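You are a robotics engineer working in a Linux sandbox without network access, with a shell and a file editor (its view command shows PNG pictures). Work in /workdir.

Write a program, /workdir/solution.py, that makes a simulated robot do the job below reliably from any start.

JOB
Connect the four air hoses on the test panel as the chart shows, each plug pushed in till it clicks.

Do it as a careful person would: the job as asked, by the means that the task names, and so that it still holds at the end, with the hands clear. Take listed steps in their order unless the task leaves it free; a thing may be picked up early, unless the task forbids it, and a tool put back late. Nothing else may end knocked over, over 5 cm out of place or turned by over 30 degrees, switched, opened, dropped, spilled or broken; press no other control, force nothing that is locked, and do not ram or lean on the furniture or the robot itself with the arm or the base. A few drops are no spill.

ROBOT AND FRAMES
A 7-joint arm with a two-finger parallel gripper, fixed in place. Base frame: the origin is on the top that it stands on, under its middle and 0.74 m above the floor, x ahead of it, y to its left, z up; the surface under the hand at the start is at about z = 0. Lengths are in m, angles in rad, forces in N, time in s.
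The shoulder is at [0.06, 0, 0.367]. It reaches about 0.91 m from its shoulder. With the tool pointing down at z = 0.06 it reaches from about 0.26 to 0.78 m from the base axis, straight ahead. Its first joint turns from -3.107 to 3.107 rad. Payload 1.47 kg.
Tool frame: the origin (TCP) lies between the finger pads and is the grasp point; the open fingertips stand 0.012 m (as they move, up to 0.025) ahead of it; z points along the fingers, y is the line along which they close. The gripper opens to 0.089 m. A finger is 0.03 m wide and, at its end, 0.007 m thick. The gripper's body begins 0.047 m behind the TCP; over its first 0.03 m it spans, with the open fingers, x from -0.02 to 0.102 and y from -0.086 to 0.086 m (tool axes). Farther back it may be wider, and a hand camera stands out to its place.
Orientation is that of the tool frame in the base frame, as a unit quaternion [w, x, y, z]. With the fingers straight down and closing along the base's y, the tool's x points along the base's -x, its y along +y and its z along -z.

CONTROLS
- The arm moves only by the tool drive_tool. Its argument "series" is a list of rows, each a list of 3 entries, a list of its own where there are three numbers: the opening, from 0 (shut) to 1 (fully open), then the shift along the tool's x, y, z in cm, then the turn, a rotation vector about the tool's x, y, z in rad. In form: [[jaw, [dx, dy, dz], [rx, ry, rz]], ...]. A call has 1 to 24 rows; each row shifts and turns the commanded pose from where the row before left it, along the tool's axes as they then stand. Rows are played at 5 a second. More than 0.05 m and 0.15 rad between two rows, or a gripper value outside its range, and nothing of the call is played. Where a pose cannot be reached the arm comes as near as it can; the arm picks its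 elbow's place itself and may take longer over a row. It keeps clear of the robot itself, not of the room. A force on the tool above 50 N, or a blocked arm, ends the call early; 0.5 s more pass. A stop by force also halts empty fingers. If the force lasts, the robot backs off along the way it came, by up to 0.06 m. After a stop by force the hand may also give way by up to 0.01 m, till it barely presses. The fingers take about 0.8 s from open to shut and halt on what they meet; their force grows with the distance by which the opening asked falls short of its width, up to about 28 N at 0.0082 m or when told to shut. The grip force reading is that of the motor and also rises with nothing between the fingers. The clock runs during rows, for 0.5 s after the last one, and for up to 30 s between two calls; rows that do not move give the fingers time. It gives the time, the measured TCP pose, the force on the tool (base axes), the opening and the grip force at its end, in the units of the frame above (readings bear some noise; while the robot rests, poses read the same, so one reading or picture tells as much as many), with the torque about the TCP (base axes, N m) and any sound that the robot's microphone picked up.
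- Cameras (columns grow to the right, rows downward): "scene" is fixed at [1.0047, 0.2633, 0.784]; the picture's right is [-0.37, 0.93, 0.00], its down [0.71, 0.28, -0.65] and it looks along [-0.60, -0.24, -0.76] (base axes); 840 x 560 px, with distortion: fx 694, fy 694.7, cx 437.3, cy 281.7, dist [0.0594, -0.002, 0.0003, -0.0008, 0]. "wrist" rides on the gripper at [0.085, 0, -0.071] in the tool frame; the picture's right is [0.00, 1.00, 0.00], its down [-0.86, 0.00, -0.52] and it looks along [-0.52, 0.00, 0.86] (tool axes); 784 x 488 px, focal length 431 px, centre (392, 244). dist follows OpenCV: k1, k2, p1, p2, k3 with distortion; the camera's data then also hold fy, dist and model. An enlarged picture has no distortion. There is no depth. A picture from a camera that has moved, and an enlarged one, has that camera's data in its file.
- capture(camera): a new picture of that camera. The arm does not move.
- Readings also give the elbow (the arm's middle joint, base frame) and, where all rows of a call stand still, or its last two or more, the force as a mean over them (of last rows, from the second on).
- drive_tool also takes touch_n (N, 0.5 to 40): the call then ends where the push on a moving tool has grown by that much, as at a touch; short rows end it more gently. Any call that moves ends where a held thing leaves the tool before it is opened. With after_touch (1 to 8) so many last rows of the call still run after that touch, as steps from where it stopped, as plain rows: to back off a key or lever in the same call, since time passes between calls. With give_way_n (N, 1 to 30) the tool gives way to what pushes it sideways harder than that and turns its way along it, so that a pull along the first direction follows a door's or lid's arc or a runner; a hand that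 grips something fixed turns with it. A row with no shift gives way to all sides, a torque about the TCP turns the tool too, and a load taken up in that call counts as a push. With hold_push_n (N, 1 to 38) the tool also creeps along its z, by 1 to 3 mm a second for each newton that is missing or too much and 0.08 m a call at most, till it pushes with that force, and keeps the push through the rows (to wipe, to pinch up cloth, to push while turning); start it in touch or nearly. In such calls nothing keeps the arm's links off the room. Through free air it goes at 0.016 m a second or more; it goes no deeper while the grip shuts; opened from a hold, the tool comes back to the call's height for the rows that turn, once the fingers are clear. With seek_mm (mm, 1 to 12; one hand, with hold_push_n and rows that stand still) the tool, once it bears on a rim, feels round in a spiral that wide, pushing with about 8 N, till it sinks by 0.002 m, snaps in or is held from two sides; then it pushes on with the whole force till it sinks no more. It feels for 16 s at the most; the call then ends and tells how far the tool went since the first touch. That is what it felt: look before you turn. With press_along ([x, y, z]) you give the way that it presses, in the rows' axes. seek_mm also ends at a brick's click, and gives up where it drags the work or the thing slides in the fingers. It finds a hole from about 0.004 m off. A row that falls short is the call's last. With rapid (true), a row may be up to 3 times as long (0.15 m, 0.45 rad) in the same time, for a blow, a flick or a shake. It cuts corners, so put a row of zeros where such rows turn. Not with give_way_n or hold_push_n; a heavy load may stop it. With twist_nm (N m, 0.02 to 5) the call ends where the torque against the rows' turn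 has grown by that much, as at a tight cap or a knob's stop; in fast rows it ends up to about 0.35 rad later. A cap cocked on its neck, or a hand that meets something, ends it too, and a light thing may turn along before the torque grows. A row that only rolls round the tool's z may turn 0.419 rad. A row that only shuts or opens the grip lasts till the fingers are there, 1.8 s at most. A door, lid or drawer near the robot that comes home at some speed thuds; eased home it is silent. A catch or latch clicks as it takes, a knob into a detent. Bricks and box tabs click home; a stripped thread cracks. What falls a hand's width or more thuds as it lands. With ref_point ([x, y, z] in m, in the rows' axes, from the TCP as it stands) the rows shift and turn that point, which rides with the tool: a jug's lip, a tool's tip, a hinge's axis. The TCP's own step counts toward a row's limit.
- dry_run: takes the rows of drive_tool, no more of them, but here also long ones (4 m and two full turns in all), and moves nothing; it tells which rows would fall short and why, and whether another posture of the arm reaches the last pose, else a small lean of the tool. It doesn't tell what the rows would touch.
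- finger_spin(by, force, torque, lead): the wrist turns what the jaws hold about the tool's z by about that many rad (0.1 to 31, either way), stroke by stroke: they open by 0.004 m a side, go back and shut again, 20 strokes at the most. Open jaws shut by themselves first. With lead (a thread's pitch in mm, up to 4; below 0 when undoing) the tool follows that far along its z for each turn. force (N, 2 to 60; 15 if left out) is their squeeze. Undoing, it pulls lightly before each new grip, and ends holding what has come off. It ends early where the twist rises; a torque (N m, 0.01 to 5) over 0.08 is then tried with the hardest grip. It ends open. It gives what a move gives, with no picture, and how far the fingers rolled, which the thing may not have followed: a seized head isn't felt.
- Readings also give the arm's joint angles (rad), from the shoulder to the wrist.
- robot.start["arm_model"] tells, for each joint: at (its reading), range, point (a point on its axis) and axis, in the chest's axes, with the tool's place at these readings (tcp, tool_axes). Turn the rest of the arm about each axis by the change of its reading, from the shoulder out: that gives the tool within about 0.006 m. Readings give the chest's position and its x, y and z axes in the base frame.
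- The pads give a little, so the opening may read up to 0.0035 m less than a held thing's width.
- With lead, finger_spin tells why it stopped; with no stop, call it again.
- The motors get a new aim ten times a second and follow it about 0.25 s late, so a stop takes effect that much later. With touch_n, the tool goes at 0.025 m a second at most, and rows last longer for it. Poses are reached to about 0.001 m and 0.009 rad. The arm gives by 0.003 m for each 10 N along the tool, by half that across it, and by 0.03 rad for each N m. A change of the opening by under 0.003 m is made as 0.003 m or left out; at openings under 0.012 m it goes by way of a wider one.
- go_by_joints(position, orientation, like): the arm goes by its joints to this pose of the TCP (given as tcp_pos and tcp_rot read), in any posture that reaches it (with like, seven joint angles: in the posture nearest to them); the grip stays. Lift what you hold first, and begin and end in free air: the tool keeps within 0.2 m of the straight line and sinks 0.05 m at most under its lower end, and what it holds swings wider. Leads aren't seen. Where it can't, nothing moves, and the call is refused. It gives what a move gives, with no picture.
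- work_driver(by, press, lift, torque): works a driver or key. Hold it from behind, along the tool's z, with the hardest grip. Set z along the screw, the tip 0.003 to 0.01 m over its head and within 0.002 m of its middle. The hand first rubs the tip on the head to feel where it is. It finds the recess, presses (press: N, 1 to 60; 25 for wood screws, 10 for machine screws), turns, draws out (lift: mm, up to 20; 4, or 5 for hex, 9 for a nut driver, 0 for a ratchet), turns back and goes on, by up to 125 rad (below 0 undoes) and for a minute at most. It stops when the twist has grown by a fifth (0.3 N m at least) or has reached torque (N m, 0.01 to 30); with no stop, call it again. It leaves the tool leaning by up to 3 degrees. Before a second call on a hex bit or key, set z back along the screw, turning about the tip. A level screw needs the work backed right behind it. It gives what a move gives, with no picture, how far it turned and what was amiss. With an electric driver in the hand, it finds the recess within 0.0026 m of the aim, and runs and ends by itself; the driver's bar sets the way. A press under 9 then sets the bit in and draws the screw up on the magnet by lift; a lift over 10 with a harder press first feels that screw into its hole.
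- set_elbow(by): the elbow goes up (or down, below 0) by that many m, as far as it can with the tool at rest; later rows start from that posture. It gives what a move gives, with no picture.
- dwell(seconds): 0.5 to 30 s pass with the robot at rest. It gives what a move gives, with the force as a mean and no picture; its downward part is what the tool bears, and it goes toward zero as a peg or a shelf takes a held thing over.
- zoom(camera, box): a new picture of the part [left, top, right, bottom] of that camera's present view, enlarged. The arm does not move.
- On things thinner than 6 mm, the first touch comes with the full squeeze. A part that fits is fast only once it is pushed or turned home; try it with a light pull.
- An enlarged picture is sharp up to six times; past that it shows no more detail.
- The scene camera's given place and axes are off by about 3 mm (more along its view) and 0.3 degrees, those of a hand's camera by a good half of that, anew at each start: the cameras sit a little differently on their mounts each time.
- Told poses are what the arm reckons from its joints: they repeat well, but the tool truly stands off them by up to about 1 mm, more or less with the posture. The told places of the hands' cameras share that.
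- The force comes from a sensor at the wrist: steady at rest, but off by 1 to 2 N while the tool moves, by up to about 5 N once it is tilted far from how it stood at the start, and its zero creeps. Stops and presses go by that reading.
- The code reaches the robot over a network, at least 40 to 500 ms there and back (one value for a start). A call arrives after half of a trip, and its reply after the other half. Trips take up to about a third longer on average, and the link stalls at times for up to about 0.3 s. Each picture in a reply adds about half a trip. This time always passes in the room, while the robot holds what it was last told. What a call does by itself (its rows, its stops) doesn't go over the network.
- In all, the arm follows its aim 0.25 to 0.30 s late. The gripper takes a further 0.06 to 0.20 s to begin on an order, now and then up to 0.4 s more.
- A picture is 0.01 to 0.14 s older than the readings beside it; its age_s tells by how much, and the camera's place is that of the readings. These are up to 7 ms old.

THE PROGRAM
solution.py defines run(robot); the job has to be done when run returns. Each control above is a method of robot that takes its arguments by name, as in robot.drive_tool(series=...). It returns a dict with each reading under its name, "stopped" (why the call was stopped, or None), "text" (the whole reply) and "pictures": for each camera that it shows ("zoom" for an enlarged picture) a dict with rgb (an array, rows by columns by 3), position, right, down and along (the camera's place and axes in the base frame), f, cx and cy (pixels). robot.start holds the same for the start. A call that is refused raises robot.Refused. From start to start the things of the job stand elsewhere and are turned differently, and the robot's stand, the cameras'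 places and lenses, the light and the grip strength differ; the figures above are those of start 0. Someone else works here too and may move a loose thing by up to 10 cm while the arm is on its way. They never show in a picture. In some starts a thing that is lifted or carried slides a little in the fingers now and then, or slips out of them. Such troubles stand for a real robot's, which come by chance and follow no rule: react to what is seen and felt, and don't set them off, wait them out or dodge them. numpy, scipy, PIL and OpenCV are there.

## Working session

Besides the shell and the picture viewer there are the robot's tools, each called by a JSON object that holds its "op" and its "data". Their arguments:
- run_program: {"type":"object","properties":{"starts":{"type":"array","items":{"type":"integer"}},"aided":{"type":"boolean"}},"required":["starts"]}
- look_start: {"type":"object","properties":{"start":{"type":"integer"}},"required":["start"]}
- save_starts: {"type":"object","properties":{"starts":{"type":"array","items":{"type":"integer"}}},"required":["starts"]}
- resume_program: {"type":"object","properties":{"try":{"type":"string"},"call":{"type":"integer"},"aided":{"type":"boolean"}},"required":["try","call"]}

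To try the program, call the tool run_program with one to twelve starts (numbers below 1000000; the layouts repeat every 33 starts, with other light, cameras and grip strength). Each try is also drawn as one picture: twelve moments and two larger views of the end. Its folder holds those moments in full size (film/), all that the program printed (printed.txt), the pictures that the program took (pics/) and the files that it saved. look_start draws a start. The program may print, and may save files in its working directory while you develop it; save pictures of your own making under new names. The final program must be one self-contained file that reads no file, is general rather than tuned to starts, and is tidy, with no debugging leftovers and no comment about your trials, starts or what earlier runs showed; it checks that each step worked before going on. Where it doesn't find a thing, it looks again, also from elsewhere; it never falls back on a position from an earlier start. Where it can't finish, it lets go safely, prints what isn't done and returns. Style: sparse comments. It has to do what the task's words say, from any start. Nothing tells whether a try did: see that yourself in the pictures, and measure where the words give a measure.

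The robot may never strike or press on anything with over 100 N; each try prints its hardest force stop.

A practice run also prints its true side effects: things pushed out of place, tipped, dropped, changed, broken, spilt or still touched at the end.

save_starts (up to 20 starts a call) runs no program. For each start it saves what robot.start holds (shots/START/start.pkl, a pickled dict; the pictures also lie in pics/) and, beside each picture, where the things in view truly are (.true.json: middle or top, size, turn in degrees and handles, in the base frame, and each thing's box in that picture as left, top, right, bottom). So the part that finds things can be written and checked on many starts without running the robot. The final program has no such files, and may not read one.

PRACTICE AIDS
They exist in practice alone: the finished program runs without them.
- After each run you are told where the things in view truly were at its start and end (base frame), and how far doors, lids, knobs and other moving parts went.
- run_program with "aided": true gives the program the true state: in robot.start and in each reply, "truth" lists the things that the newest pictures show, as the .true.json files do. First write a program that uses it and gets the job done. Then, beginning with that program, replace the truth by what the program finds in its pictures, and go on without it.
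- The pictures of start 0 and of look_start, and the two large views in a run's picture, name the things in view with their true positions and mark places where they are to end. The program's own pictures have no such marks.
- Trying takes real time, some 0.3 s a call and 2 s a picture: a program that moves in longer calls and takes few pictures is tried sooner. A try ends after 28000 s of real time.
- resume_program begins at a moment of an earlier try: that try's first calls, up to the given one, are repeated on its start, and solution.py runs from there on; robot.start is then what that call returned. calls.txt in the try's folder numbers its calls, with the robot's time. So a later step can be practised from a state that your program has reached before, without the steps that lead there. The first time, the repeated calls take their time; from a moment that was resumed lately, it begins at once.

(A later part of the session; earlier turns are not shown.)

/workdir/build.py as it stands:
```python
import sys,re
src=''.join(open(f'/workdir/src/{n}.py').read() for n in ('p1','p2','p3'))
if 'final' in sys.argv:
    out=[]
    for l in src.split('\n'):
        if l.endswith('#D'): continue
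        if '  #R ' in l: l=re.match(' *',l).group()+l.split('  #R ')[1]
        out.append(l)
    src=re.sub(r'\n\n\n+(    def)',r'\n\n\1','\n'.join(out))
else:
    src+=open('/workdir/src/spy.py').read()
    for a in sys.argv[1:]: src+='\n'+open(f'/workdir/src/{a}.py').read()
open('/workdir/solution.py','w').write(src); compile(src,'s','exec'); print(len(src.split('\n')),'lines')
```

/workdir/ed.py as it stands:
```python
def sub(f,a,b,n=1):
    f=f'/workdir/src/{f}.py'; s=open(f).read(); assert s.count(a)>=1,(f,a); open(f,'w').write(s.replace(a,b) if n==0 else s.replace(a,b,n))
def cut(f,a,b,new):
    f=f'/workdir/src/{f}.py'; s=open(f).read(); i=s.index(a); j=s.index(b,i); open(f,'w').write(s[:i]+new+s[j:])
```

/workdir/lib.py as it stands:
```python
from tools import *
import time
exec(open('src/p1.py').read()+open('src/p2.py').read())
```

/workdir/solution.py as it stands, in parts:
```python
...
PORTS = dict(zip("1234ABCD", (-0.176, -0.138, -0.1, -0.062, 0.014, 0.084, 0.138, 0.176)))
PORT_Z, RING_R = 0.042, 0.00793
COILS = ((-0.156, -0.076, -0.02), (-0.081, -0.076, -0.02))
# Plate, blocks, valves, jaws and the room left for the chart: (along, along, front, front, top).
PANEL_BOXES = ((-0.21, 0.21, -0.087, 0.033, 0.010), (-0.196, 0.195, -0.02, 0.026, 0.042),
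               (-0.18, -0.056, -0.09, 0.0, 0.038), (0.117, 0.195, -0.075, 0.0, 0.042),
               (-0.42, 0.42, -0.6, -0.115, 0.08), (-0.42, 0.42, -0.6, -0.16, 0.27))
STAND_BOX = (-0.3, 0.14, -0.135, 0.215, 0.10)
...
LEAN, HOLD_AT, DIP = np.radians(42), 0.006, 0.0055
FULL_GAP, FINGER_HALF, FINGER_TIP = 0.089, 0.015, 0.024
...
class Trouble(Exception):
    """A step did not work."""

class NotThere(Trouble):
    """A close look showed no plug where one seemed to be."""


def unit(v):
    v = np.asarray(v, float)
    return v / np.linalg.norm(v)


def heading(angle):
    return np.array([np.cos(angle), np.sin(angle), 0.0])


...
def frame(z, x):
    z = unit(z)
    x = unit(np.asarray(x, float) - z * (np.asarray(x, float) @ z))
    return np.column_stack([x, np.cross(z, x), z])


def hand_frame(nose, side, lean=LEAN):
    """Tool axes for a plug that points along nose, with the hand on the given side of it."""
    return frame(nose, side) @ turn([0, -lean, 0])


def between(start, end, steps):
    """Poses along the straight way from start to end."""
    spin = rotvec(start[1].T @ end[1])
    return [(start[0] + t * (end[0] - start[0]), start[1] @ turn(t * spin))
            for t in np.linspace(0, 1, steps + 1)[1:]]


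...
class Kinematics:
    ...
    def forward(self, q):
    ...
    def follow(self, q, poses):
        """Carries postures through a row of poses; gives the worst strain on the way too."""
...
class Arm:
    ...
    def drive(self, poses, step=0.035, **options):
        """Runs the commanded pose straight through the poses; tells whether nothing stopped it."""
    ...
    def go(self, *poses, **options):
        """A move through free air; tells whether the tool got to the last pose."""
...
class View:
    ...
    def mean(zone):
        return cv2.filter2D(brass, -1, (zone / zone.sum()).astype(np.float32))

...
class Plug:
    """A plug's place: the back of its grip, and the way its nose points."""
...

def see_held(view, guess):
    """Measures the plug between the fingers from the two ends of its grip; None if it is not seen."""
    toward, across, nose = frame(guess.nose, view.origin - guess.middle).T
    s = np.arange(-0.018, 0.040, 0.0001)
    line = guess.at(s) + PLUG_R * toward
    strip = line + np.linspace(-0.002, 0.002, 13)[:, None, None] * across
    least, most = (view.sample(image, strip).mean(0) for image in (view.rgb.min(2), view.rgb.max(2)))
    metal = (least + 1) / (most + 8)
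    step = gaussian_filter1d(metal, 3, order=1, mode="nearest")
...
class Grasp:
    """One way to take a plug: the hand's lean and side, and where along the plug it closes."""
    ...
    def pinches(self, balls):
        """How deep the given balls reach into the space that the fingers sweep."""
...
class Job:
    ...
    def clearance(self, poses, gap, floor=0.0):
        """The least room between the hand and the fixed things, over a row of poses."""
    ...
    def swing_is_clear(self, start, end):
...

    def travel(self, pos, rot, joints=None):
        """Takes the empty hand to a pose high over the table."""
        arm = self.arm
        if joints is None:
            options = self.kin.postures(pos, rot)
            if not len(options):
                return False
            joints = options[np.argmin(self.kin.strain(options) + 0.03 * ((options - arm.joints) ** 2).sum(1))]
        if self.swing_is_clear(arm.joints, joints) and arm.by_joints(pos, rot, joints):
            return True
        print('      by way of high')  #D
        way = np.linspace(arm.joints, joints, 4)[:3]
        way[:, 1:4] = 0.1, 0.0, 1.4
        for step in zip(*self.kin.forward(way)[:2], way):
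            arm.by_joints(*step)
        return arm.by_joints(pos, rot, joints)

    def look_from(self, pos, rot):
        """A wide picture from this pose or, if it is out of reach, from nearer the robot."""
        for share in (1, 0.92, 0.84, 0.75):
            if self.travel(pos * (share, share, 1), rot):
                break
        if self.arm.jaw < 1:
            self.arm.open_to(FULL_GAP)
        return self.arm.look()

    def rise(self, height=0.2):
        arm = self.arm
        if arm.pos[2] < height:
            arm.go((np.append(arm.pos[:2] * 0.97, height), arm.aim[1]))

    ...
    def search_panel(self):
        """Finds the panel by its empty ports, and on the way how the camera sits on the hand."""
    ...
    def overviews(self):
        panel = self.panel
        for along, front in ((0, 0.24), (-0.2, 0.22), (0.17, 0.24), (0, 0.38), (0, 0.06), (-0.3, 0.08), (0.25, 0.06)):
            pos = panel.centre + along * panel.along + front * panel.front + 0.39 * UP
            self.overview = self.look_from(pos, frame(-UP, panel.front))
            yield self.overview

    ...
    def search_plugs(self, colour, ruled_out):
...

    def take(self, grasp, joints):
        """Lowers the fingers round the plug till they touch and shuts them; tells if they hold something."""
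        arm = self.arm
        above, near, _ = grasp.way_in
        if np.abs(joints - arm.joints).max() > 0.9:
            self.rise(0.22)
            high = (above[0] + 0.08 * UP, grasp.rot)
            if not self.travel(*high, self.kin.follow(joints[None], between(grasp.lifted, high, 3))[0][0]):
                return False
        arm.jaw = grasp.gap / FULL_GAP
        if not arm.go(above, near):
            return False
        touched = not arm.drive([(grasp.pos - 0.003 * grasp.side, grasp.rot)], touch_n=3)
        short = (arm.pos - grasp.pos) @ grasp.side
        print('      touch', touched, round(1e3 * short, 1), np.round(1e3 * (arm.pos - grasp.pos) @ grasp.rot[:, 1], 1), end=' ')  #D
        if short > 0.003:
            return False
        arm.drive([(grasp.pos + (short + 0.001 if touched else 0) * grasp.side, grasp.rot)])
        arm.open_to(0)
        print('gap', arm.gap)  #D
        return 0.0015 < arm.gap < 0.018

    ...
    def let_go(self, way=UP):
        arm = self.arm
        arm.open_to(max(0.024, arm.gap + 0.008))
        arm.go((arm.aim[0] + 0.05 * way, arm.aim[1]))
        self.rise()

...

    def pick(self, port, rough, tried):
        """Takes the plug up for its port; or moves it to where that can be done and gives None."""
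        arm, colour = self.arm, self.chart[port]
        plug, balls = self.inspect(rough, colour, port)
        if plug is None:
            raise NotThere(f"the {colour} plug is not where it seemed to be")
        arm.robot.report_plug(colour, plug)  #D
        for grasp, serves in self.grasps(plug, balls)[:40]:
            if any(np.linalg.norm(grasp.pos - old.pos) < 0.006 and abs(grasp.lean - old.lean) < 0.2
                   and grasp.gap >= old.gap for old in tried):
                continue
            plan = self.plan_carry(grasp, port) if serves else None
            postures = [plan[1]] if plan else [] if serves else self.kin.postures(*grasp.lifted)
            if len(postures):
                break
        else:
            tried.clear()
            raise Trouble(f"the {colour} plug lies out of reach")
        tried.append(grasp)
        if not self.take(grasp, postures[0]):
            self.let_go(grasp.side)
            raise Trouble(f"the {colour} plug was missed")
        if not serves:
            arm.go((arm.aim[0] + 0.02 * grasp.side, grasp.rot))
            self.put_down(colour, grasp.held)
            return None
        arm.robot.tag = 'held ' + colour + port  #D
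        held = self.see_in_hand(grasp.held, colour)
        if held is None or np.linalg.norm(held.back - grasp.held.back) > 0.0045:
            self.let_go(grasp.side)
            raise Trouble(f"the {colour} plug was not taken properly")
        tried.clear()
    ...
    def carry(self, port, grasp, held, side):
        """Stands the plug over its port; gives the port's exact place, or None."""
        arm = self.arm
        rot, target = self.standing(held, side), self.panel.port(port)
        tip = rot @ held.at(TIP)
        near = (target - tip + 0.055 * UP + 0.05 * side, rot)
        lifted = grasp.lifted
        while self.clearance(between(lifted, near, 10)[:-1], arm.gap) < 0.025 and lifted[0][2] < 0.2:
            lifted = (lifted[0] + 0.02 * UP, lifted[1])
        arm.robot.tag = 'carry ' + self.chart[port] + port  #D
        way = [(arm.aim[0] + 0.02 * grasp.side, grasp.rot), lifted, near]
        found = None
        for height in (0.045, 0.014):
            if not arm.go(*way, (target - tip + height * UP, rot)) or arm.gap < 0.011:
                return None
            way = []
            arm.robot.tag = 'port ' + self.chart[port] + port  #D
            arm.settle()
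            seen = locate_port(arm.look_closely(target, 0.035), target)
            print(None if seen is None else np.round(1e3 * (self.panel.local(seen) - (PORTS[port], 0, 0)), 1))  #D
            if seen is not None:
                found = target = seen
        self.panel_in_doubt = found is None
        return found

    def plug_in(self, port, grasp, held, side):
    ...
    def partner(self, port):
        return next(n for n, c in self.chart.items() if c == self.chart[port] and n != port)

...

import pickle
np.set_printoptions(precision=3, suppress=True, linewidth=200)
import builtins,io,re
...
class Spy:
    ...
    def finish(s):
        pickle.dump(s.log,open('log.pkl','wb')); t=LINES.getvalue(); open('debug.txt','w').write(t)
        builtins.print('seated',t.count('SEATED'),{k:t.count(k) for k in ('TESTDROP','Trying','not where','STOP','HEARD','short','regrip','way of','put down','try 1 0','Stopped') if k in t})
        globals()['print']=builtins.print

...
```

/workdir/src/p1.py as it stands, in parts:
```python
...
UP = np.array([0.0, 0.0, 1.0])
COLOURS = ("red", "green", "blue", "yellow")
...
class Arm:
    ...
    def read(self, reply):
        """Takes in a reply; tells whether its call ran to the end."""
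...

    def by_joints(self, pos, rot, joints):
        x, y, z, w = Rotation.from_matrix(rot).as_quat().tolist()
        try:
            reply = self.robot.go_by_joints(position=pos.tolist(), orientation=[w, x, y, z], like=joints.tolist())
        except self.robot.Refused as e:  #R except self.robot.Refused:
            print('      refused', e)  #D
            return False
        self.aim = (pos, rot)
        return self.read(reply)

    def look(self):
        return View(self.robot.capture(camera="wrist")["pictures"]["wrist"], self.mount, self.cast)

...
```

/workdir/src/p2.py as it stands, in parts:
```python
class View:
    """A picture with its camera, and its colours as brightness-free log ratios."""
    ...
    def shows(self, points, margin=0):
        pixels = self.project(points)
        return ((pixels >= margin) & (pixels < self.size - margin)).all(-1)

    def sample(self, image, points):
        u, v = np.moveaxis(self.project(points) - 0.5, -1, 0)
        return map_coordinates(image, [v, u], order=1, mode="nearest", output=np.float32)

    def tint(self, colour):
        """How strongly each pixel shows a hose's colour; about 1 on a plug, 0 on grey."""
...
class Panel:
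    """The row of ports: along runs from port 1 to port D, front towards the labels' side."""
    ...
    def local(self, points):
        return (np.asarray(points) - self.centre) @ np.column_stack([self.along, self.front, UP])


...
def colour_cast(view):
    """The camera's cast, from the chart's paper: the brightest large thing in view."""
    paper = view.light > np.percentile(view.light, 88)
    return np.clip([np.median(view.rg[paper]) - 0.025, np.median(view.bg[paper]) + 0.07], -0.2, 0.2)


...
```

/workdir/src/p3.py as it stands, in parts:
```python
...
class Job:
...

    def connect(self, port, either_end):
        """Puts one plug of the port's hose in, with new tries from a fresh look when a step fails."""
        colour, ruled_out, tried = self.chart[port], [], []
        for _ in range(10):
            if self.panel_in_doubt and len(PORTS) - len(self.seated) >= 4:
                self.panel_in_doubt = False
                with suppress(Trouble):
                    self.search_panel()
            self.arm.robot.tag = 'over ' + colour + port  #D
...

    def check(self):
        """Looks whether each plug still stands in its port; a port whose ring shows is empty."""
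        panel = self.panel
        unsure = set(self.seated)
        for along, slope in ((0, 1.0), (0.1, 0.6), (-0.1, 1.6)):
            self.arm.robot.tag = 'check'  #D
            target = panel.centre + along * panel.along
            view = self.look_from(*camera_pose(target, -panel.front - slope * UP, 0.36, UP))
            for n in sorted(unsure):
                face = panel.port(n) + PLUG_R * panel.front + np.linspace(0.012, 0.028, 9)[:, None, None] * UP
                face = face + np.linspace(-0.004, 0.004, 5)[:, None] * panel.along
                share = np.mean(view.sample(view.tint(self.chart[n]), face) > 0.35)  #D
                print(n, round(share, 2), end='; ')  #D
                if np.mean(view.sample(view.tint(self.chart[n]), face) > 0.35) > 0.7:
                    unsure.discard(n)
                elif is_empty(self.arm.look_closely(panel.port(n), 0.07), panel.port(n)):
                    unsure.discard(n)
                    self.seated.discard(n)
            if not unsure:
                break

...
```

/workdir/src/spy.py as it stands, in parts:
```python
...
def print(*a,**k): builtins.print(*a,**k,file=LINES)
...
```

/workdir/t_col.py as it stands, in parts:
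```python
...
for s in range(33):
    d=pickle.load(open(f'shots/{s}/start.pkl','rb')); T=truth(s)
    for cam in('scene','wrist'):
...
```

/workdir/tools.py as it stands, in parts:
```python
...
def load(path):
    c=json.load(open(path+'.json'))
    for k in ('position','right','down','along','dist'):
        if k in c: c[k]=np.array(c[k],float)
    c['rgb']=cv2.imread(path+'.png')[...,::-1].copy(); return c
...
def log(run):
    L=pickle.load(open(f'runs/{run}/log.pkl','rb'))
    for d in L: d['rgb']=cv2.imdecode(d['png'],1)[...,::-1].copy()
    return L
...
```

```bash
cd /workdir && cp -r src src_v1 && python - <<'E'
from ed import *
import re
s=open('src/p1.py').read(); i=s.index('    def by_joints'); print(s[i:s.index('    def look(self')])
s=open('src/p3.py').read(); i=s.index('    def connect'); print(s[i:s.index('    def check(self')])
E
cat > t7.py <<'E'
from lib import *
import sys
def trace_hose(views, colour, grid):
    """The points of a grid that show a hose's colour in most of the pictures."""
    votes, shown = np.zeros((2, len(grid)), np.int8)
    for view in views:
        seen = view.shows(grid)
        shown += seen
        votes[seen] += view.sample(cv2.dilate(view.tint(colour), np.ones((3, 3))), grid[seen]) > 0.45
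    return grid[(votes >= 4) & (votes >= 0.65 * shown)]
L=log(sys.argv[1]); t=open(f'runs/{sys.argv[1]}/debug.txt').read()
import re
m=re.search(r'mount \[(.*?)\] panel \[(.*?)\] \[(.*?)\]',t); mount,c,al=[np.array(g.split(),float) for g in m.groups()]
P=Panel(c,np.arctan2(al[1],al[0]))
runs=[];cur=[]
for d in L:
    if d['cam']=='wrist' and d['tag'].startswith('over'): cur.append(d)
    elif not d['tag'].startswith('over'):
        if len(cur)>=7: runs.append(cur[:7])
        cur=[]
if len(cur)>=7: runs.append(cur[:7])
print(len(runs)); R=runs[-1]
ch=[d for d in L if d['tag']=='chart'][0]; cast=colour_cast(View(ch))
V=[View(d,mount/1e3,cast) for d in R]
t0=time.time()
g=np.mgrid[-0.4:0.4:0.004,-0.11:0.36:0.004,0.002:0.19:0.004].reshape(3,-1).T
grid=P.centre*(1,1,0)+g@np.array([P.along,P.front,UP])
import matplotlib; matplotlib.use('Agg'); import matplotlib.pyplot as plt
f,a=plt.subplots(3,1,figsize=(10,12))
for col in COLOURS:
    p=trace_hose(V,col,grid); l=P.local(p); print(col,len(p),time.time()-t0)
    a[0].plot(l[:,0],l[:,1],'.',c=col if col!='yellow' else 'orange',ms=2); a[1].plot(l[:,0],p[:,2],'.',c=col if col!='yellow' else 'orange',ms=2)
a[0].axis('equal');a[1].axis('equal');a[2].imshow(R[4]['rgb']); plt.tight_layout(); plt.savefig('v.png',dpi=80)
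E
python t7.py 017_start24
```

```text
    def by_joints(self, pos, rot, joints):
        x, y, z, w = Rotation.from_matrix(rot).as_quat().tolist()
        try:
            reply = self.robot.go_by_joints(position=pos.tolist(), orientation=[w, x, y, z], like=joints.tolist())
        except self.robot.Refused as e:  #R except self.robot.Refused:
            print('      refused', e)  #D
            return False
        self.aim = (pos, rot)
        return self.read(reply)


    def connect(self, port, either_end):
        """Puts one plug of the port's hose in, with new tries from a fresh look when a step fails."""
        colour, ruled_out, tried = self.chart[port], [], []
        for _ in range(10):
            if self.panel_in_doubt and len(PORTS) - len(self.seated) >= 4:
                self.panel_in_doubt = False
                with suppress(Trouble):
                    self.search_panel()
            self.arm.robot.tag = 'over ' + colour + port  #D
            plugs = self.search_plugs(colour, ruled_out)
            if not plugs:
                if not ruled_out:
                    return
                ruled_out.clear()
                continue
            ends = sorted((port, self.partner(port)), key=PORTS.get)
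            plugs.sort(key=lambda p: self.panel.local(p.middle)[0])
            if either_end and len(plugs) == 2:
                # Begin at the port from which the other plug is drawn along, not pushed away.
                port = ends[np.argmax([np.linalg.norm(self.panel.port(n) - p.middle)
                                       for n, p in zip(ends, plugs[::-1])])]
            rough = plugs[0 if port == ends[0] else -1]
            print('==', colour, port, rough.middle, np.round(self.panel.local(rough.middle), 3), rough.nose, len(plugs))  #D
            try:
                taken = self.pick(port, rough, tried)
                if taken:
                    self.plug_in(port, *taken)
                    return
            except Trouble as trouble:
                print(f"Trying again: {trouble}.")
                if isinstance(trouble, NotThere):
                    ruled_out.append(rough)
            self.rise()


21Traceback (most recent call last):
  File "/workdir/t7.py", line 28, in <module>
    import matplotlib; matplotlib.use('Agg'); import matplotlib.pyplot as plt
    ^^^^^^^^^^^^^^^^^
ModuleNotFoundError: No module named 'matplotlib'
```

```bash
cd /workdir && python - <<'E'
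s=open('t7.py').read(); s=s[:s.index('import matplotlib')]+'''
im=np.full((640,800,3),255,np.uint8); C=dict(red=(0,0,255),green=(0,160,0),blue=(255,0,0),yellow=(0,170,230))
for col in COLOURS:
    p=trace_hose(V,col,grid); l=P.local(p); print(col,len(p),time.time()-t0)
    for q,z in zip(l,p[:,2]):
        cv2.circle(im,(int(400-1000*q[0]),int(300-1000*q[1])),1,C[col],-1); cv2.circle(im,(int(400-1000*q[0]),int(635-1000*z)),1,C[col],-1)
pic=cv2.resize(R[4]['rgb'][...,::-1],(1028,640))
cv2.imwrite('v.png',np.hstack([im,pic]))
'''
open('t7.py','w').write(s)
E
python t7.py 017_start24
```

```text
21
red 1486 2.699276924133301
green 1219 3.9013235569000244
blue 7878 5.140719413757324
yellow 1713 6.407671213150024
```

View /workdir/v.png

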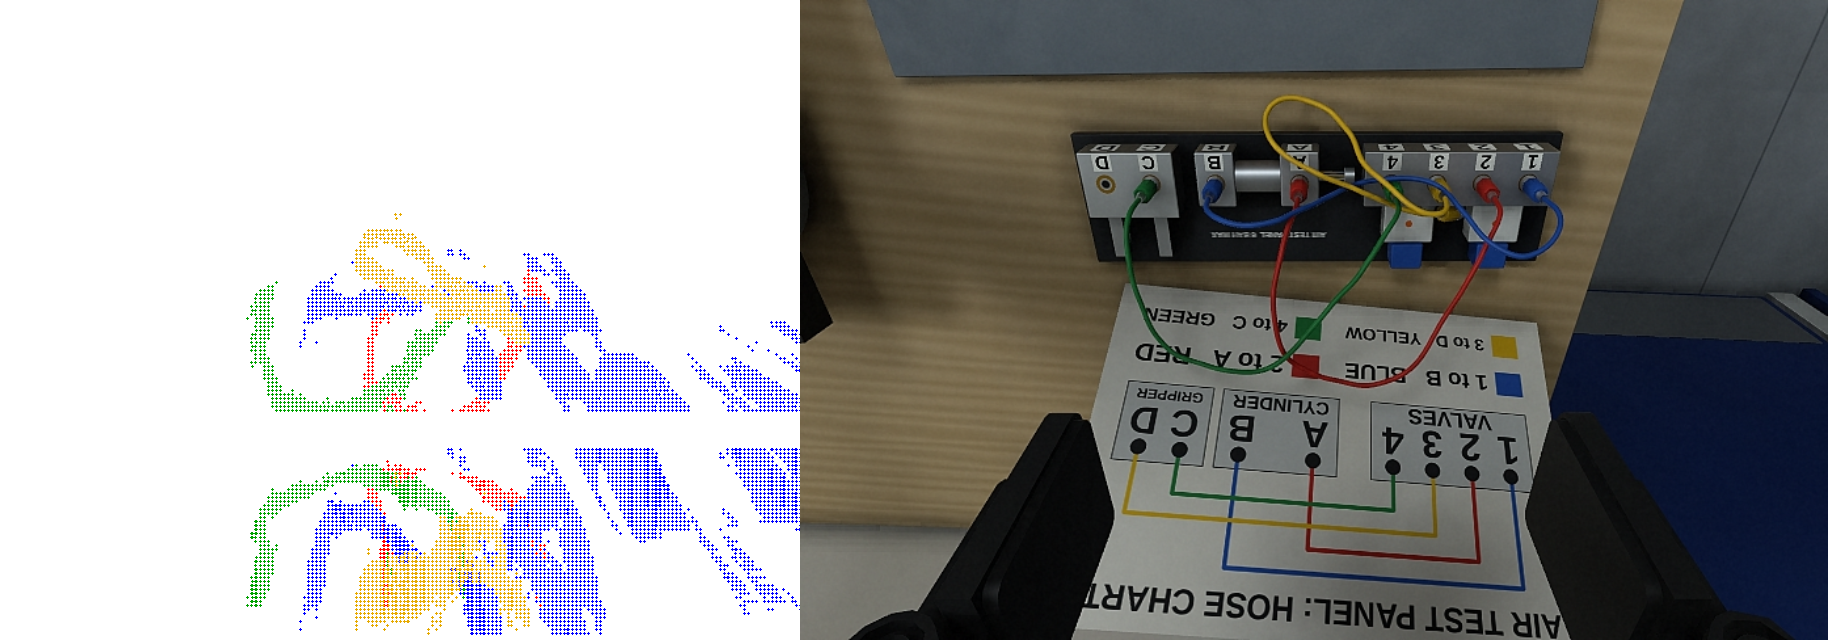

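```bash
cd /workdir && python - <<'E'
s=open('t7.py').read(); i=s.index('def trace_hose'); j=s.index('L=log')
s=s[:i]+'''def trace_hose(views, colour, grid):
    """The points of a grid that lie on a thin line of a hose's colour in the pictures."""
    off, shown = np.zeros((2, len(grid)), np.float32)
    for view in views:
        tint = np.clip(view.tint(colour), 0.15, 1)
        line = (cv2.morphologyEx(tint, cv2.MORPH_TOPHAT, np.ones((11, 11))) > 0.3) & (view.light > 15)
        outside, inside = (cv2.distanceTransform(m.astype(np.uint8), cv2.DIST_L2, 5) for m in (~line, line))
        seen = view.shows(grid)
        shown += seen
        off[seen] += view.sample(np.clip(outside - inside, -1.5, 5), grid[seen])
    return grid[(shown >= 4) & (off < TH * shown)]
TH=float(sys.argv[2])
'''+s[j:]
s=s.replace('0.004,','0.003,').replace('0.004]','0.003]')
open('t7.py','w').write(s)
E
python t7.py 017_start24 0.3; cp v.png v1.png; python t7.py 017_start28 0.3; python -c "
import cv2,numpy as np
cv2.imwrite('v.png',cv2.resize(np.vstack([cv2.imread('v1.png'),cv2.imread('v.png')]),None,fx=0.75,fy=0.75,interpolation=cv2.INTER_AREA))"
```

```text
21
red 1625 5.24663782119751
green 1310 8.82275915145874
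blue 2429 12.309705257415771
yellow 2073 16.08318328857422
3
red 1127 5.488085985183716
green 408 8.661105632781982
blue 2219 12.562821388244629
yellow 1338 15.655131578445435
```

View /workdir/v.png

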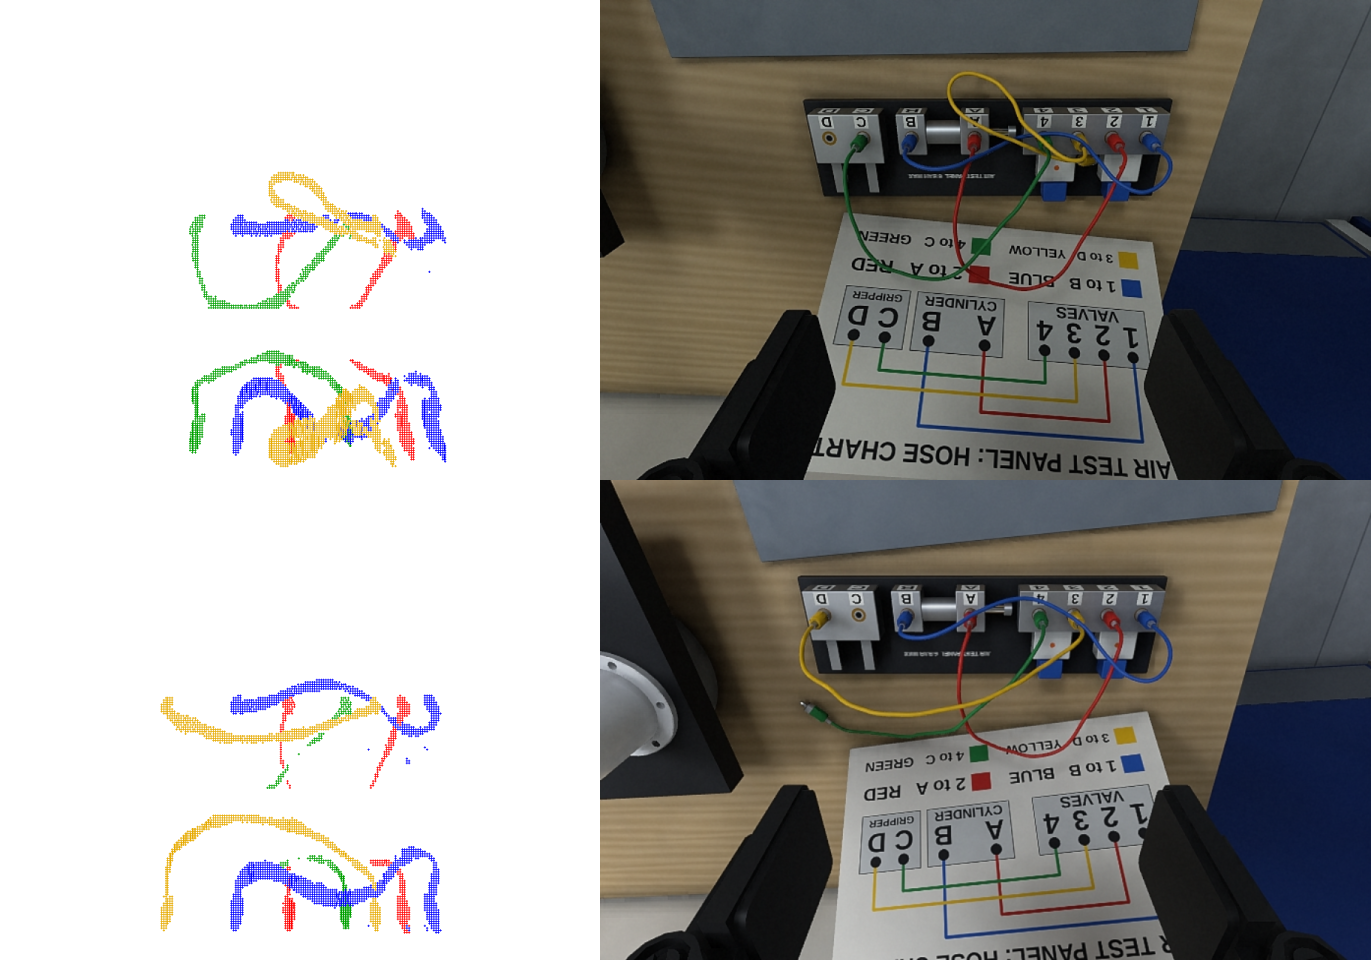

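```bash
cd /workdir && python - <<'E'
from ed import *
cut('p1','    def by_joints','    def look(self','''    def swing(self, joints, pieces=1):
        """Goes by the joints, in shorter pieces if the whole way is refused; tells if it got there."""
        way = np.linspace(self.joints, joints, pieces + 1)[1:]
        for pos, rot, like in zip(*self.kin.forward(way)[:2], way):
            x, y, z, w = Rotation.from_matrix(rot).as_quat().tolist()
            try:
                reply = self.robot.go_by_joints(position=pos.tolist(), orientation=[w, x, y, z], like=like.tolist())
            except self.robot.Refused as e:  #R except self.robot.Refused:
                print('      refused', pieces, e)  #D
                return pieces == 1 and self.swing(joints, 5)
            self.aim = (pos, rot)
            if not self.read(reply):
                return False
        return True

''')
sub('p1','''class NotThere(Trouble):
    """A close look showed no plug where one seemed to be."""
''','''class NotThere(Trouble):
    """A close look showed no plug where one seemed to be."""


class OutOfReach(Trouble):
    """A plug is hidden, or lies where the fingers cannot get at it."""
''')
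sub('p1','''# Plate, blocks, valves, jaws and the room left for the chart: (along, along, front, front, top).''','''# Plate, blocks, valves, jaws and the room left for chart and wall: (along, along, front, front, top).''')
sub('p1','''(-0.42, 0.42, -0.6, -0.16, 0.27))''','''(-0.42, 0.42, -0.6, -0.16, 0.27),
               (-1.0, 1.0, -1.0, -0.37, 2.0))''')
cut('p3','    def travel(','    def look_from','''    def raised(self, joints, by):
        """The posture that has the hand higher and farther from the chart."""
        pos, rot = (a[0] for a in self.kin.forward(joints[None])[:2])
        away = UP - 0.3 * unit(pos * (1, 1, 0)) * (pos[0] > 0.5) + (0.4 * self.panel.front if self.panel else 0)
        return self.kin.follow(joints[None], between((pos, rot), (pos + by * away, rot), 3))[0][0]

    def route(self, start, end):
        """Postures that lead to the end, as far up as the swing needs to be clear; None if it never is."""
        if self.swing_is_clear(start, end):
            return [end]
        for by in (0.06, 0.12, 0.2, 0.3):
            way = [self.raised(start, by), self.raised(end, by)]
            if self.swing_is_clear(*way):
                print('      by way of high', by)  #D
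                return way + [end]
        print('      no route')  #D
        return None

    def travel(self, pos, rot, joints=None):
        """Takes the empty hand to a pose high over the table."""
        start = self.arm.joints
        options = self.kin.postures(pos, rot) if joints is None else joints[None]
        for end in options[np.argsort(self.kin.strain(options) + 0.03 * ((options - start) ** 2).sum(1))][:6]:
            way = self.route(start, end)
            if way:
                return all(self.arm.swing(step) for step in way)
        return False

''')
sub('p2','''def see_held(''','''def trace_hose(views, colour, grid):
    """The points of a grid that lie on a thin line of a hose's colour in the pictures."""
    off, shown = np.zeros((2, len(grid)), np.float32)
    for view in views:
        ridge = cv2.morphologyEx(np.clip(view.tint(colour), 0.15, 1), cv2.MORPH_TOPHAT, np.ones((11, 11)))
        line = (ridge > 0.3) & (view.light > 15)
        outside, inside = (cv2.distanceTransform(m.astype(np.uint8), cv2.DIST_L2, 5) for m in (~line, line))
        seen = view.shows(grid)
        shown += seen
        off[seen] += view.sample(np.clip(outside - inside, -1.5, 5), grid[seen])
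        grid, shown, off = (a[off < 9] for a in (grid, shown, off))
    return grid[(shown >= 4) & (off < 0.4 * shown)]


def see_held(''')
sub('p3','''    def pick(self''','''    def hose_grasps(self, colour, origin):
        """Ways to take a hose from above, clear of the others, the farthest from origin first."""
        panel, views = self.panel, list(self.overviews())
        cells = np.mgrid[-0.42:0.42:0.003, -0.15:0.4:0.003, 0.002:0.19:0.003].reshape(3, -1).T.astype(np.float32)
        grid = panel.centre * (1, 1, 0) + cells @ np.array([panel.along, panel.front, UP])
        hose = trace_hose(views, colour, grid)
        others = np.vstack([trace_hose(views, c, grid) for c in COLOURS if c != colour])
        balls = np.column_stack([others, np.full(len(others), 0.002)])
        options = []
        for point in hose[::len(hose) // 120 + 1]:
            apart = np.linalg.norm(hose - point, axis=1)
            piece, middle = hose[apart < 0.022], hose[apart < 0.012].mean(0)
            if len(piece) < 15:
                continue
            _, spread, axes = np.linalg.svd(piece[:, :2] - piece[:, :2].mean(0), full_matrices=False)
            if spread[1] > 0.5 * spread[0]:
                continue
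            for sign, dip in product((1, -1), (0.012, 0.003)):
                grasp = Grasp(Plug(middle, np.append(sign * axes[0], 0)), UP, np.pi / 2, 0, dip, 0.022)
                if self.clearance(grasp.way_in, grasp.gap, -0.004) > 0.001:
                    options.append((20 * grasp.pinches(balls) - np.linalg.norm(middle - origin) - 5 * dip, grasp))
        print('      hose', len(hose), len(options), [(round(c, 2), self.panel.local(g.pos)) for c, g in sorted(options, key=lambda o: o[0])[:3]])  #D
        return [grasp for _, grasp in sorted(options, key=lambda option: option[0])]

    def draw_out(self, colour):
        """Takes a hose whose plug cannot be had, and draws it gently out in front of the panel."""
        arm, panel = self.arm, self.panel
        arm.robot.tag = 'draw ' + colour  #D
        middle = panel.centre + 0.22 * panel.front
        origin = next((panel.port(n) for n in self.seated if self.chart[n] == colour), middle)
        for grasp in self.hose_grasps(colour, origin)[:30]:
            lifted = np.append(grasp.pos[:2], max(grasp.pos[2] + 0.05, 0.16))
            way = [(lifted, grasp.rot), (middle + 0.08 * UP, grasp.rot), (middle, grasp.rot)]
            postures = self.kin.postures(*grasp.way_in[0])
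            if not len(postures):
                continue
            strain = self.kin.follow(postures, way)[1]
            if strain.min() < 30:
                if self.take(grasp, postures[strain.argmin()], from_afar=True):
                    arm.drive(way, touch_n=5)
                print('      DRAWN', panel.local(grasp.pos), panel.local(arm.pos), arm.gap, arm.force)  #D
                self.let_go()
                return

    def pick(self''')
sub('p3','def take(self, grasp, joints):','def take(self, grasp, joints, from_afar=False):')
sub('p3','if np.abs(joints - arm.joints).max() > 0.9:','if from_afar or np.abs(joints - arm.joints).max() > 0.9:')
sub('p3','''            tried.clear()
            raise Trouble(f"the {colour} plug lies out of reach")''','''            raise OutOfReach(f"the {colour} plug lies out of reach")''')
sub('p3','arm.go((arm.aim[0] + 0.02 * grasp.side, grasp.rot))','arm.go((arm.aim[0] + 0.02 * UP, grasp.rot))')
sub('p3','way = [(arm.aim[0] + 0.02 * grasp.side, grasp.rot), lifted, near]','way = [(arm.aim[0] + 0.02 * UP, grasp.rot), lifted, near]')
cut('p3','    def connect(','    def check(','''    def choose(self, port, plugs, either_end):
        """The port to go on with, and the plug that lies nearer its end of the panel."""
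        ends = sorted((port, self.partner(port)), key=PORTS.get)
        plugs = sorted(plugs, key=lambda p: self.panel.local(p.middle)[0])
        if either_end and len(plugs) == 2:
            # Begin at the port from which the other plug is drawn along, not pushed away.
            port = ends[np.argmax([np.linalg.norm(self.panel.port(n) - p.middle) for n, p in zip(ends, plugs[::-1])])]
        return port, plugs[0 if port == ends[0] else -1]

    def connect(self, port, either_end):
        """Puts one plug of the port's hose in, with new tries from a fresh look when a step fails."""
        colour, ruled_out, tried = self.chart[port], [], []
        for _ in range(10):
            if self.panel_in_doubt and len(PORTS) - len(self.seated) >= 4:
                self.panel_in_doubt = False
                with suppress(Trouble):
                    self.search_panel()
            self.arm.robot.tag = 'over ' + colour + port  #D
            try:
                plugs = self.search_plugs(colour, ruled_out)
                if not plugs:
                    raise OutOfReach(f"no loose {colour} plug is in sight")
                port, rough = self.choose(port, plugs, either_end)
                print('==', colour, port, rough.middle, np.round(self.panel.local(rough.middle), 3), rough.nose, len(plugs))  #D
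                taken = self.pick(port, rough, tried)
                if taken:
                    self.plug_in(port, *taken)
                    return
            except Trouble as trouble:
                print(f"Trying again: {trouble}.")
                self.rise()
                if isinstance(trouble, NotThere):
                    ruled_out.append(rough)
                if isinstance(trouble, OutOfReach) or len(ruled_out) > 1 or len(tried) > 3:
                    self.draw_out(colour)
                    ruled_out, tried = [], []

''')
sub('spy',"'Stopped')","'Stopped','DRAWN','no route','refused')")
E
python build.py portdrops; grep -n "by_joints" solution.py
cat > t8.py <<'E'
import pickle,time,numpy as np
src=open('solution.py').read(); exec(src[:src.index('import pickle\nnp.set')])
from tools import truth
import collections,builtins
cnt=collections.Counter()
def print(*a,**k): cnt[' '.join(map(str,a)).strip()]+=1
rng=np.random.default_rng(0)
for s,(x,y,a) in zip((0,24,28,32,31),((0.431,-0.099,-175),(0.572,0.013,-177),(0.46,0.055,176),(0.576,-0.047,176),(0.47,0.055,-174))):
    class R: start=pickle.load(open(f'shots/{s}/start.pkl','rb'))
    J=Job(R); J.panel=P=Panel(np.array([x,y,PORT_Z]),np.radians(a))
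    def sample():
        while True:
            k=rng.random()
            if k<0.4:
                al,fr=((0, 0.24), (-0.2, 0.22), (0.17, 0.24), (0, 0.38), (0, 0.06), (-0.3, 0.08), (0.25, 0.06))[rng.integers(7)]
                pose=(P.centre+al*P.along+fr*P.front+0.39*UP,frame(-UP,P.front))
            else:
                p=P.centre+rng.uniform(-.3,.3)*P.along+rng.uniform(-.1,.3)*P.front; p[2]=.21
                pose=(p,hand_frame(heading(rng.uniform(0,7)),UP,rng.choice([LEAN,np.pi/2])))
            if J.clearance([pose],FULL_GAP)<0.015: continue
            q=J.kin.postures(*pose)
            if len(q): return q[rng.integers(min(3,len(q)))]
    t0=time.time()
    for i in range(60):
        a,b=sample(),sample(); w=J.route(a,b); cnt['n']+=1
        if w and len(w)>1:
            for u,v in((a,w[0]),(w[1],b)):
                pos,rot=J.kin.forward(np.linspace(u,v,8))[:2]; c=J.clearance(list(zip(pos,rot)),FULL_GAP)
                if c<0.01: builtins.print('leg',c)
builtins.print(cnt)
E
python t8.py
```

```text
1353 lines
238:                reply = self.robot.go_by_joints(position=pos.tolist(), orientation=[w, x, y, z], like=like.tolist())
Counter({'n': 300, 'by way of high 0.06': 19, 'by way of high 0.12': 4})
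```

{"op": "run_program", "data": {"starts": [24,27,28,30,31,32], "aided": true}}

```text
start 24: the program ran to its end; ended at 732 s after 520 calls; force stops 0; side effects: none; picture: runs/018_start24/film.png
truly, at the start (base frame, m): blue air hose middle [0.497, 0.194, 0.012]; blue hose plug middle [0.724, 0.207, 0.016], turned -87.0 degrees; blue hose plug middle [0.269, 0.18, 0.016], turned -87.0 degrees; red air hose middle [0.501, 0.112, 0.012]; red hose plug middle [0.729, 0.125, 0.016], turned -87.0 degrees; red hose plug middle [0.274, 0.099, 0.016], turned -87.0 degrees; yellow air hose middle [0.494, 0.235, 0.012]; yellow hose plug middle [0.722, 0.248, 0.016], turned -87.0 degrees; yellow hose plug middle [0.267, 0.221, 0.016], turned -87.0 degrees; green air hose middle [0.499, 0.153, 0.012]; green hose plug middle [0.726, 0.166, 0.016], turned -87.0 degrees; green hose plug middle [0.272, 0.14, 0.016], turned -87.0 degrees; hose chart middle [0.59, -0.22, 0.133], turned 176.0 degrees; air test panel middle [0.572, -0.015, 0.021], turned -177.0 degrees
truly, at the end (base frame, m): blue air hose middle [0.632, -0.02, 0.139]; blue hose plug middle [0.746, 0.019, 0.052], turned -20.0 degrees; blue hose plug middle [0.487, 0.007, 0.052], turned 117.0 degrees; red air hose middle [0.616, -0.047, 0.135]; red hose plug middle [0.708, 0.017, 0.052], turned -65.0 degrees; red hose plug middle [0.557, 0.01, 0.052], turned 71.0 degrees; yellow air hose middle [0.547, -0.024, 0.136]; yellow hose plug middle [0.395, 0.002, 0.052], turned 114.0 degrees; yellow hose plug middle [0.67, 0.016, 0.052], turned 115.0 degrees; green air hose middle [0.522, -0.049, 0.132]; green hose plug middle [0.633, 0.014, 0.052], turned -66.0 degrees; green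 hose plug middle [0.433, 0.004, 0.052], turned 71.0 degrees; hose board middle [0.497, 0.179, 0.005], turned -177.0 degrees
seated 8 {'TESTDROP': 2, 'Trying': 6, 'not where': 2, 'put down': 1, 'DRAWN': 1}
All four hoses are connected.

start 27: the program ran to its end; ended at 799 s after 560 calls; force stops 0; side effects: none; picture: runs/018_start27/film.png
truly, at the start (base frame, m): blue air hose middle [0.48, 0.124, 0.012]; blue hose plug middle [0.707, 0.141, 0.016], turned -86.0 degrees; blue hose plug middle [0.253, 0.108, 0.016], turned -86.0 degrees; red air hose middle [0.486, 0.043, 0.012]; red hose plug middle [0.713, 0.059, 0.016], turned -86.0 degrees; red hose plug middle [0.259, 0.026, 0.016], turned -86.0 degrees; yellow air hose middle [0.477, 0.165, 0.012]; yellow hose plug middle [0.704, 0.182, 0.016], turned -86.0 degrees; yellow hose plug middle [0.25, 0.149, 0.016], turned -86.0 degrees; green air hose middle [0.483, 0.083, 0.012]; green hose plug middle [0.71, 0.1, 0.016], turned -86.0 degrees; green hose plug middle [0.256, 0.067, 0.016], turned -86.0 degrees; hose board middle [0.481, 0.109, 0.005], turned -176.0 degrees
truly, at the end (base frame, m): blue air hose middle [0.543, -0.028, 0.095]; blue hose plug middle [0.675, -0.061, 0.052], turned 24.0 degrees; blue hose plug middle [0.415, -0.064, 0.052], turned 115.0 degrees; red air hose middle [0.559, -0.022, 0.101]; red hose plug middle [0.637, -0.062, 0.052], turned -67.0 degrees; red hose plug middle [0.485, -0.063, 0.052], turned 69.0 degrees; yellow air hose middle [0.468, -0.027, 0.099]; yellow hose plug middle [0.599, -0.062, 0.054], turned -111.0 degrees; yellow hose plug middle [0.323, -0.066, 0.053], turned 25.0 degrees; green air hose middle [0.474, -0.039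, 0.083]; green hose plug middle [0.362, -0.065, 0.053], turned -67.0 degrees; green hose plug middle [0.561, -0.063, 0.052], turned -71.0 degrees; hose board middle [0.481, 0.109, 0.005], turned -176.0 degrees
seated 8 {'TESTDROP': 2, 'Trying': 7, 'way of': 5, 'put down': 2, 'DRAWN': 1, 'refused': 6}
All four hoses are connected.

start 28: the program ran to its end; ended at 7240 s after 3625 calls; force stops 0; side effects: air green plug0 on the floor; air green plug1 on the floor; picture: runs/018_start28/film.png
truly, at the start (base frame, m): blue air hose middle [0.494, 0.233, 0.012]; blue hose plug middle [0.722, 0.24, 0.016], turned -88.0 degrees; blue hose plug middle [0.267, 0.226, 0.016], turned -88.0 degrees; red air hose middle [0.497, 0.151, 0.012]; red hose plug middle [0.725, 0.158, 0.016], turned -88.0 degrees; red hose plug middle [0.269, 0.144, 0.016], turned -88.0 degrees; yellow air hose middle [0.493, 0.274, 0.012]; yellow hose plug middle [0.721, 0.281, 0.016], turned -88.0 degrees; yellow hose plug middle [0.265, 0.267, 0.016], turned -88.0 degrees; green air hose middle [0.496, 0.192, 0.012]; green hose plug middle [0.723, 0.199, 0.016], turned -88.0 degrees; green hose plug middle [0.268, 0.185, 0.016], turned -88.0 degrees; air test panel middle [0.46, 0.029, 0.021], turned 176.0 degrees; hose board middle [0.495, 0.218, 0.005], turned -178.0 degrees; hose chart middle [0.489, -0.207, 0.133], turned -179.0 degrees
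truly, at the end (base frame, m): blue air hose middle [0.522, 0.054, 0.095]; blue hose plug middle [0.637, 0.044, 0.052], turned -27.0 degrees; blue hose plug middle [0.378, 0.06, 0.053], turned 110.0 degrees; red air hose middle [0.505, -0.001, 0.147]; red hose plug middle [0.599, 0.046, 0.052], turned -71.0 degrees; red hose plug middle [0.448, 0.056, 0.052], turned 65.0 degrees; yellow air hose middle [0.411, 0.029, 0.143]; yellow hose plug middle [0.561, 0.049, 0.052], turned -71.0 degrees; yellow hose plug middle [0.286, 0.066, 0.053], turned 64.0 degrees; green air hose middle [1.04, 0.245, -0.737]; hose board middle [0.495, 0.218, 0.005], turned -178.0 degrees
seated 6 {'TESTDROP': 1, 'Trying': 119, 'HEARD': 1, 'way of': 2, 'put down': 1, 'DRAWN': 1}
Not connected: port 4, C.

start 30: the program ran to its end; ended at 1237 s after 829 calls; force stops 0; side effects: none; picture: runs/018_start30/film.png
truly, at the start (base frame, m): blue air hose middle [0.488, 0.257, 0.012]; blue hose plug middle [0.715, 0.257, 0.016], turned -90.0 degrees; blue hose plug middle [0.26, 0.256, 0.016], turned -90.0 degrees; red air hose middle [0.488, 0.175, 0.012]; red hose plug middle [0.716, 0.175, 0.016], turned -90.0 degrees; red hose plug middle [0.26, 0.174, 0.016], turned -90.0 degrees; yellow air hose middle [0.488, 0.298, 0.012]; yellow hose plug middle [0.715, 0.298, 0.016], turned -90.0 degrees; yellow hose plug middle [0.26, 0.297, 0.016], turned -90.0 degrees; green air hose middle [0.488, 0.216, 0.012]; green hose plug middle [0.716, 0.216, 0.016], turned -90.0 degrees; green hose plug middle [0.26, 0.215, 0.016], turned -90.0 degrees; hose board middle [0.488, 0.241, 0.005], turned -180.0 degrees
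truly, at the end (base frame, m): blue air hose middle [0.639, 0.065, 0.106]; blue hose plug middle [0.751, 0.067, 0.052], turned -12.0 degrees; blue hose plug middle [0.49, 0.068, 0.052], turned 113.0 degrees; red air hose middle [0.604, 0.021, 0.058]; red hose plug middle [0.713, 0.067, 0.052], turned -99.0 degrees; red hose plug middle [0.561, 0.068, 0.052], turned 68.0 degrees; yellow air hose middle [0.525, 0.036, 0.141]; yellow hose plug middle [0.675, 0.067, 0.052], turned -68.0 degrees; yellow hose plug middle [0.399, 0.068, 0.052], turned 68.0 degrees; green air hose middle [0.521, 0.02, 0.146]; green hose plug middle [0.637, 0.067, 0.052], turned -69.0 degrees; green hose plug middle [0.436, 0.068, 0.052], turned 68.0 degrees; hose board middle [0.488, 0.242, 0.005], turned -180.0 degrees
seated 8 {'TESTDROP': 2, 'Trying': 19, 'not where': 1, 'way of': 2, 'put down': 2, 'DRAWN': 3}
All four hoses are connected.

start 31: the program ran to its end; ended at 494 s after 398 calls; force stops 0; side effects: none; picture: runs/018_start31/film.png
truly, at the start (base frame, m): blue air hose middle [0.544, 0.255, 0.012]; blue hose plug middle [0.772, 0.255, 0.016], turned -90.0 degrees; blue hose plug middle [0.316, 0.254, 0.016], turned -90.0 degrees; red air hose middle [0.544, 0.173, 0.012]; red hose plug middle [0.772, 0.173, 0.016], turned -90.0 degrees; red hose plug middle [0.316, 0.172, 0.016], turned -90.0 degrees; yellow air hose middle [0.544, 0.296, 0.012]; yellow hose plug middle [0.772, 0.296, 0.016], turned -90.0 degrees; yellow hose plug middle [0.316, 0.295, 0.016], turned -90.0 degrees; green air hose middle [0.544, 0.214, 0.012]; green hose plug middle [0.772, 0.214, 0.016], turned -90.0 degrees; green hose plug middle [0.316, 0.213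, 0.016], turned -90.0 degrees
truly, at the end (base frame, m): blue air hose middle [0.53, 0.06, 0.099]; blue hose plug middle [0.642, 0.072, 0.052], turned -16.0 degrees; blue hose plug middle [0.383, 0.046, 0.053], turned 119.0 degrees; red air hose middle [0.555, 0.0, 0.132]; red hose plug middle [0.605, 0.068, 0.052], turned -18.0 degrees; red hose plug middle [0.453, 0.053, 0.053], turned 119.0 degrees; yellow air hose middle [0.429, 0.019, 0.139]; yellow hose plug middle [0.566, 0.064, 0.052], turned -61.0 degrees; yellow hose plug middle [0.292, 0.037, 0.053], turned 117.0 degrees; green air hose middle [0.463, -0.003, 0.109]; green hose plug middle [0.529, 0.06, 0.052], turned -17.0 degrees; green hose plug middle [0.33, 0.041, 0.052], turned 119.0 degrees; hose board middle [0.544, 0.24, 0.005], turned -180.0 degrees
seated 8 {'TESTDROP': 1, 'Trying': 3, 'HEARD': 1}
All four hoses are connected.

start 32: the program ran to its end; ended at 2046 s after 1369 calls; force stops 0; side effects: none; picture: runs/018_start32/film.png
truly, at the start (base frame, m): blue air hose middle [0.604, 0.144, 0.012]; blue hose plug middle [0.832, 0.139, 0.016], turned -91.0 degrees; blue hose plug middle [0.376, 0.148, 0.016], turned -91.0 degrees; red air hose middle [0.603, 0.062, 0.012]; red hose plug middle [0.83, 0.057, 0.016], turned -91.0 degrees; red hose plug middle [0.375, 0.066, 0.016], turned -91.0 degrees; yellow air hose middle [0.605, 0.185, 0.012]; yellow hose plug middle [0.833, 0.18, 0.016], turned -91.0 degrees; yellow hose plug middle [0.377, 0.189, 0.016], turned -91.0 degrees; green air hose middle [0.603, 0.103, 0.012]; green hose plug middle [0.831, 0.098, 0.016], turned -91.0 degrees; green hose plug middle [0.376, 0.107, 0.016], turned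 -91.0 degrees; hose board middle [0.604, 0.129, 0.005], turned 179.0 degrees; air test panel middle [0.576, -0.073, 0.021], turned 176.0 degrees
truly, at the end (base frame, m): blue air hose middle [0.645, -0.055, 0.113]; blue hose plug middle [0.754, -0.06, 0.052], turned -15.0 degrees; blue hose plug middle [0.494, -0.041, 0.052], turned 109.0 degrees; red air hose middle [0.619, -0.098, 0.151]; red hose plug middle [0.715, -0.057, 0.052], turned -71.0 degrees; red hose plug middle [0.564, -0.046, 0.052], turned 63.0 degrees; yellow air hose middle [0.611, 0.088, 0.059]; yellow hose plug middle [0.677, -0.055, 0.052], turned -27.0 degrees; yellow hose plug middle [0.596, 0.276, -0.035], turned 87.0 degrees; green air hose middle [0.564, -0.097, 0.076]; green hose plug middle [0.64, -0.052, 0.052], turned -27.0 degrees; green hose plug middle [0.44, -0.037, 0.053], turned 109.0 degrees; hose board middle [0.604, 0.129, 0.005], turned 179.0 degrees
seated 7 {'TESTDROP': 2, 'Trying': 38, 'not where': 17, 'way of': 1, 'put down': 2, 'DRAWN': 17}
Not connected: port D.
```

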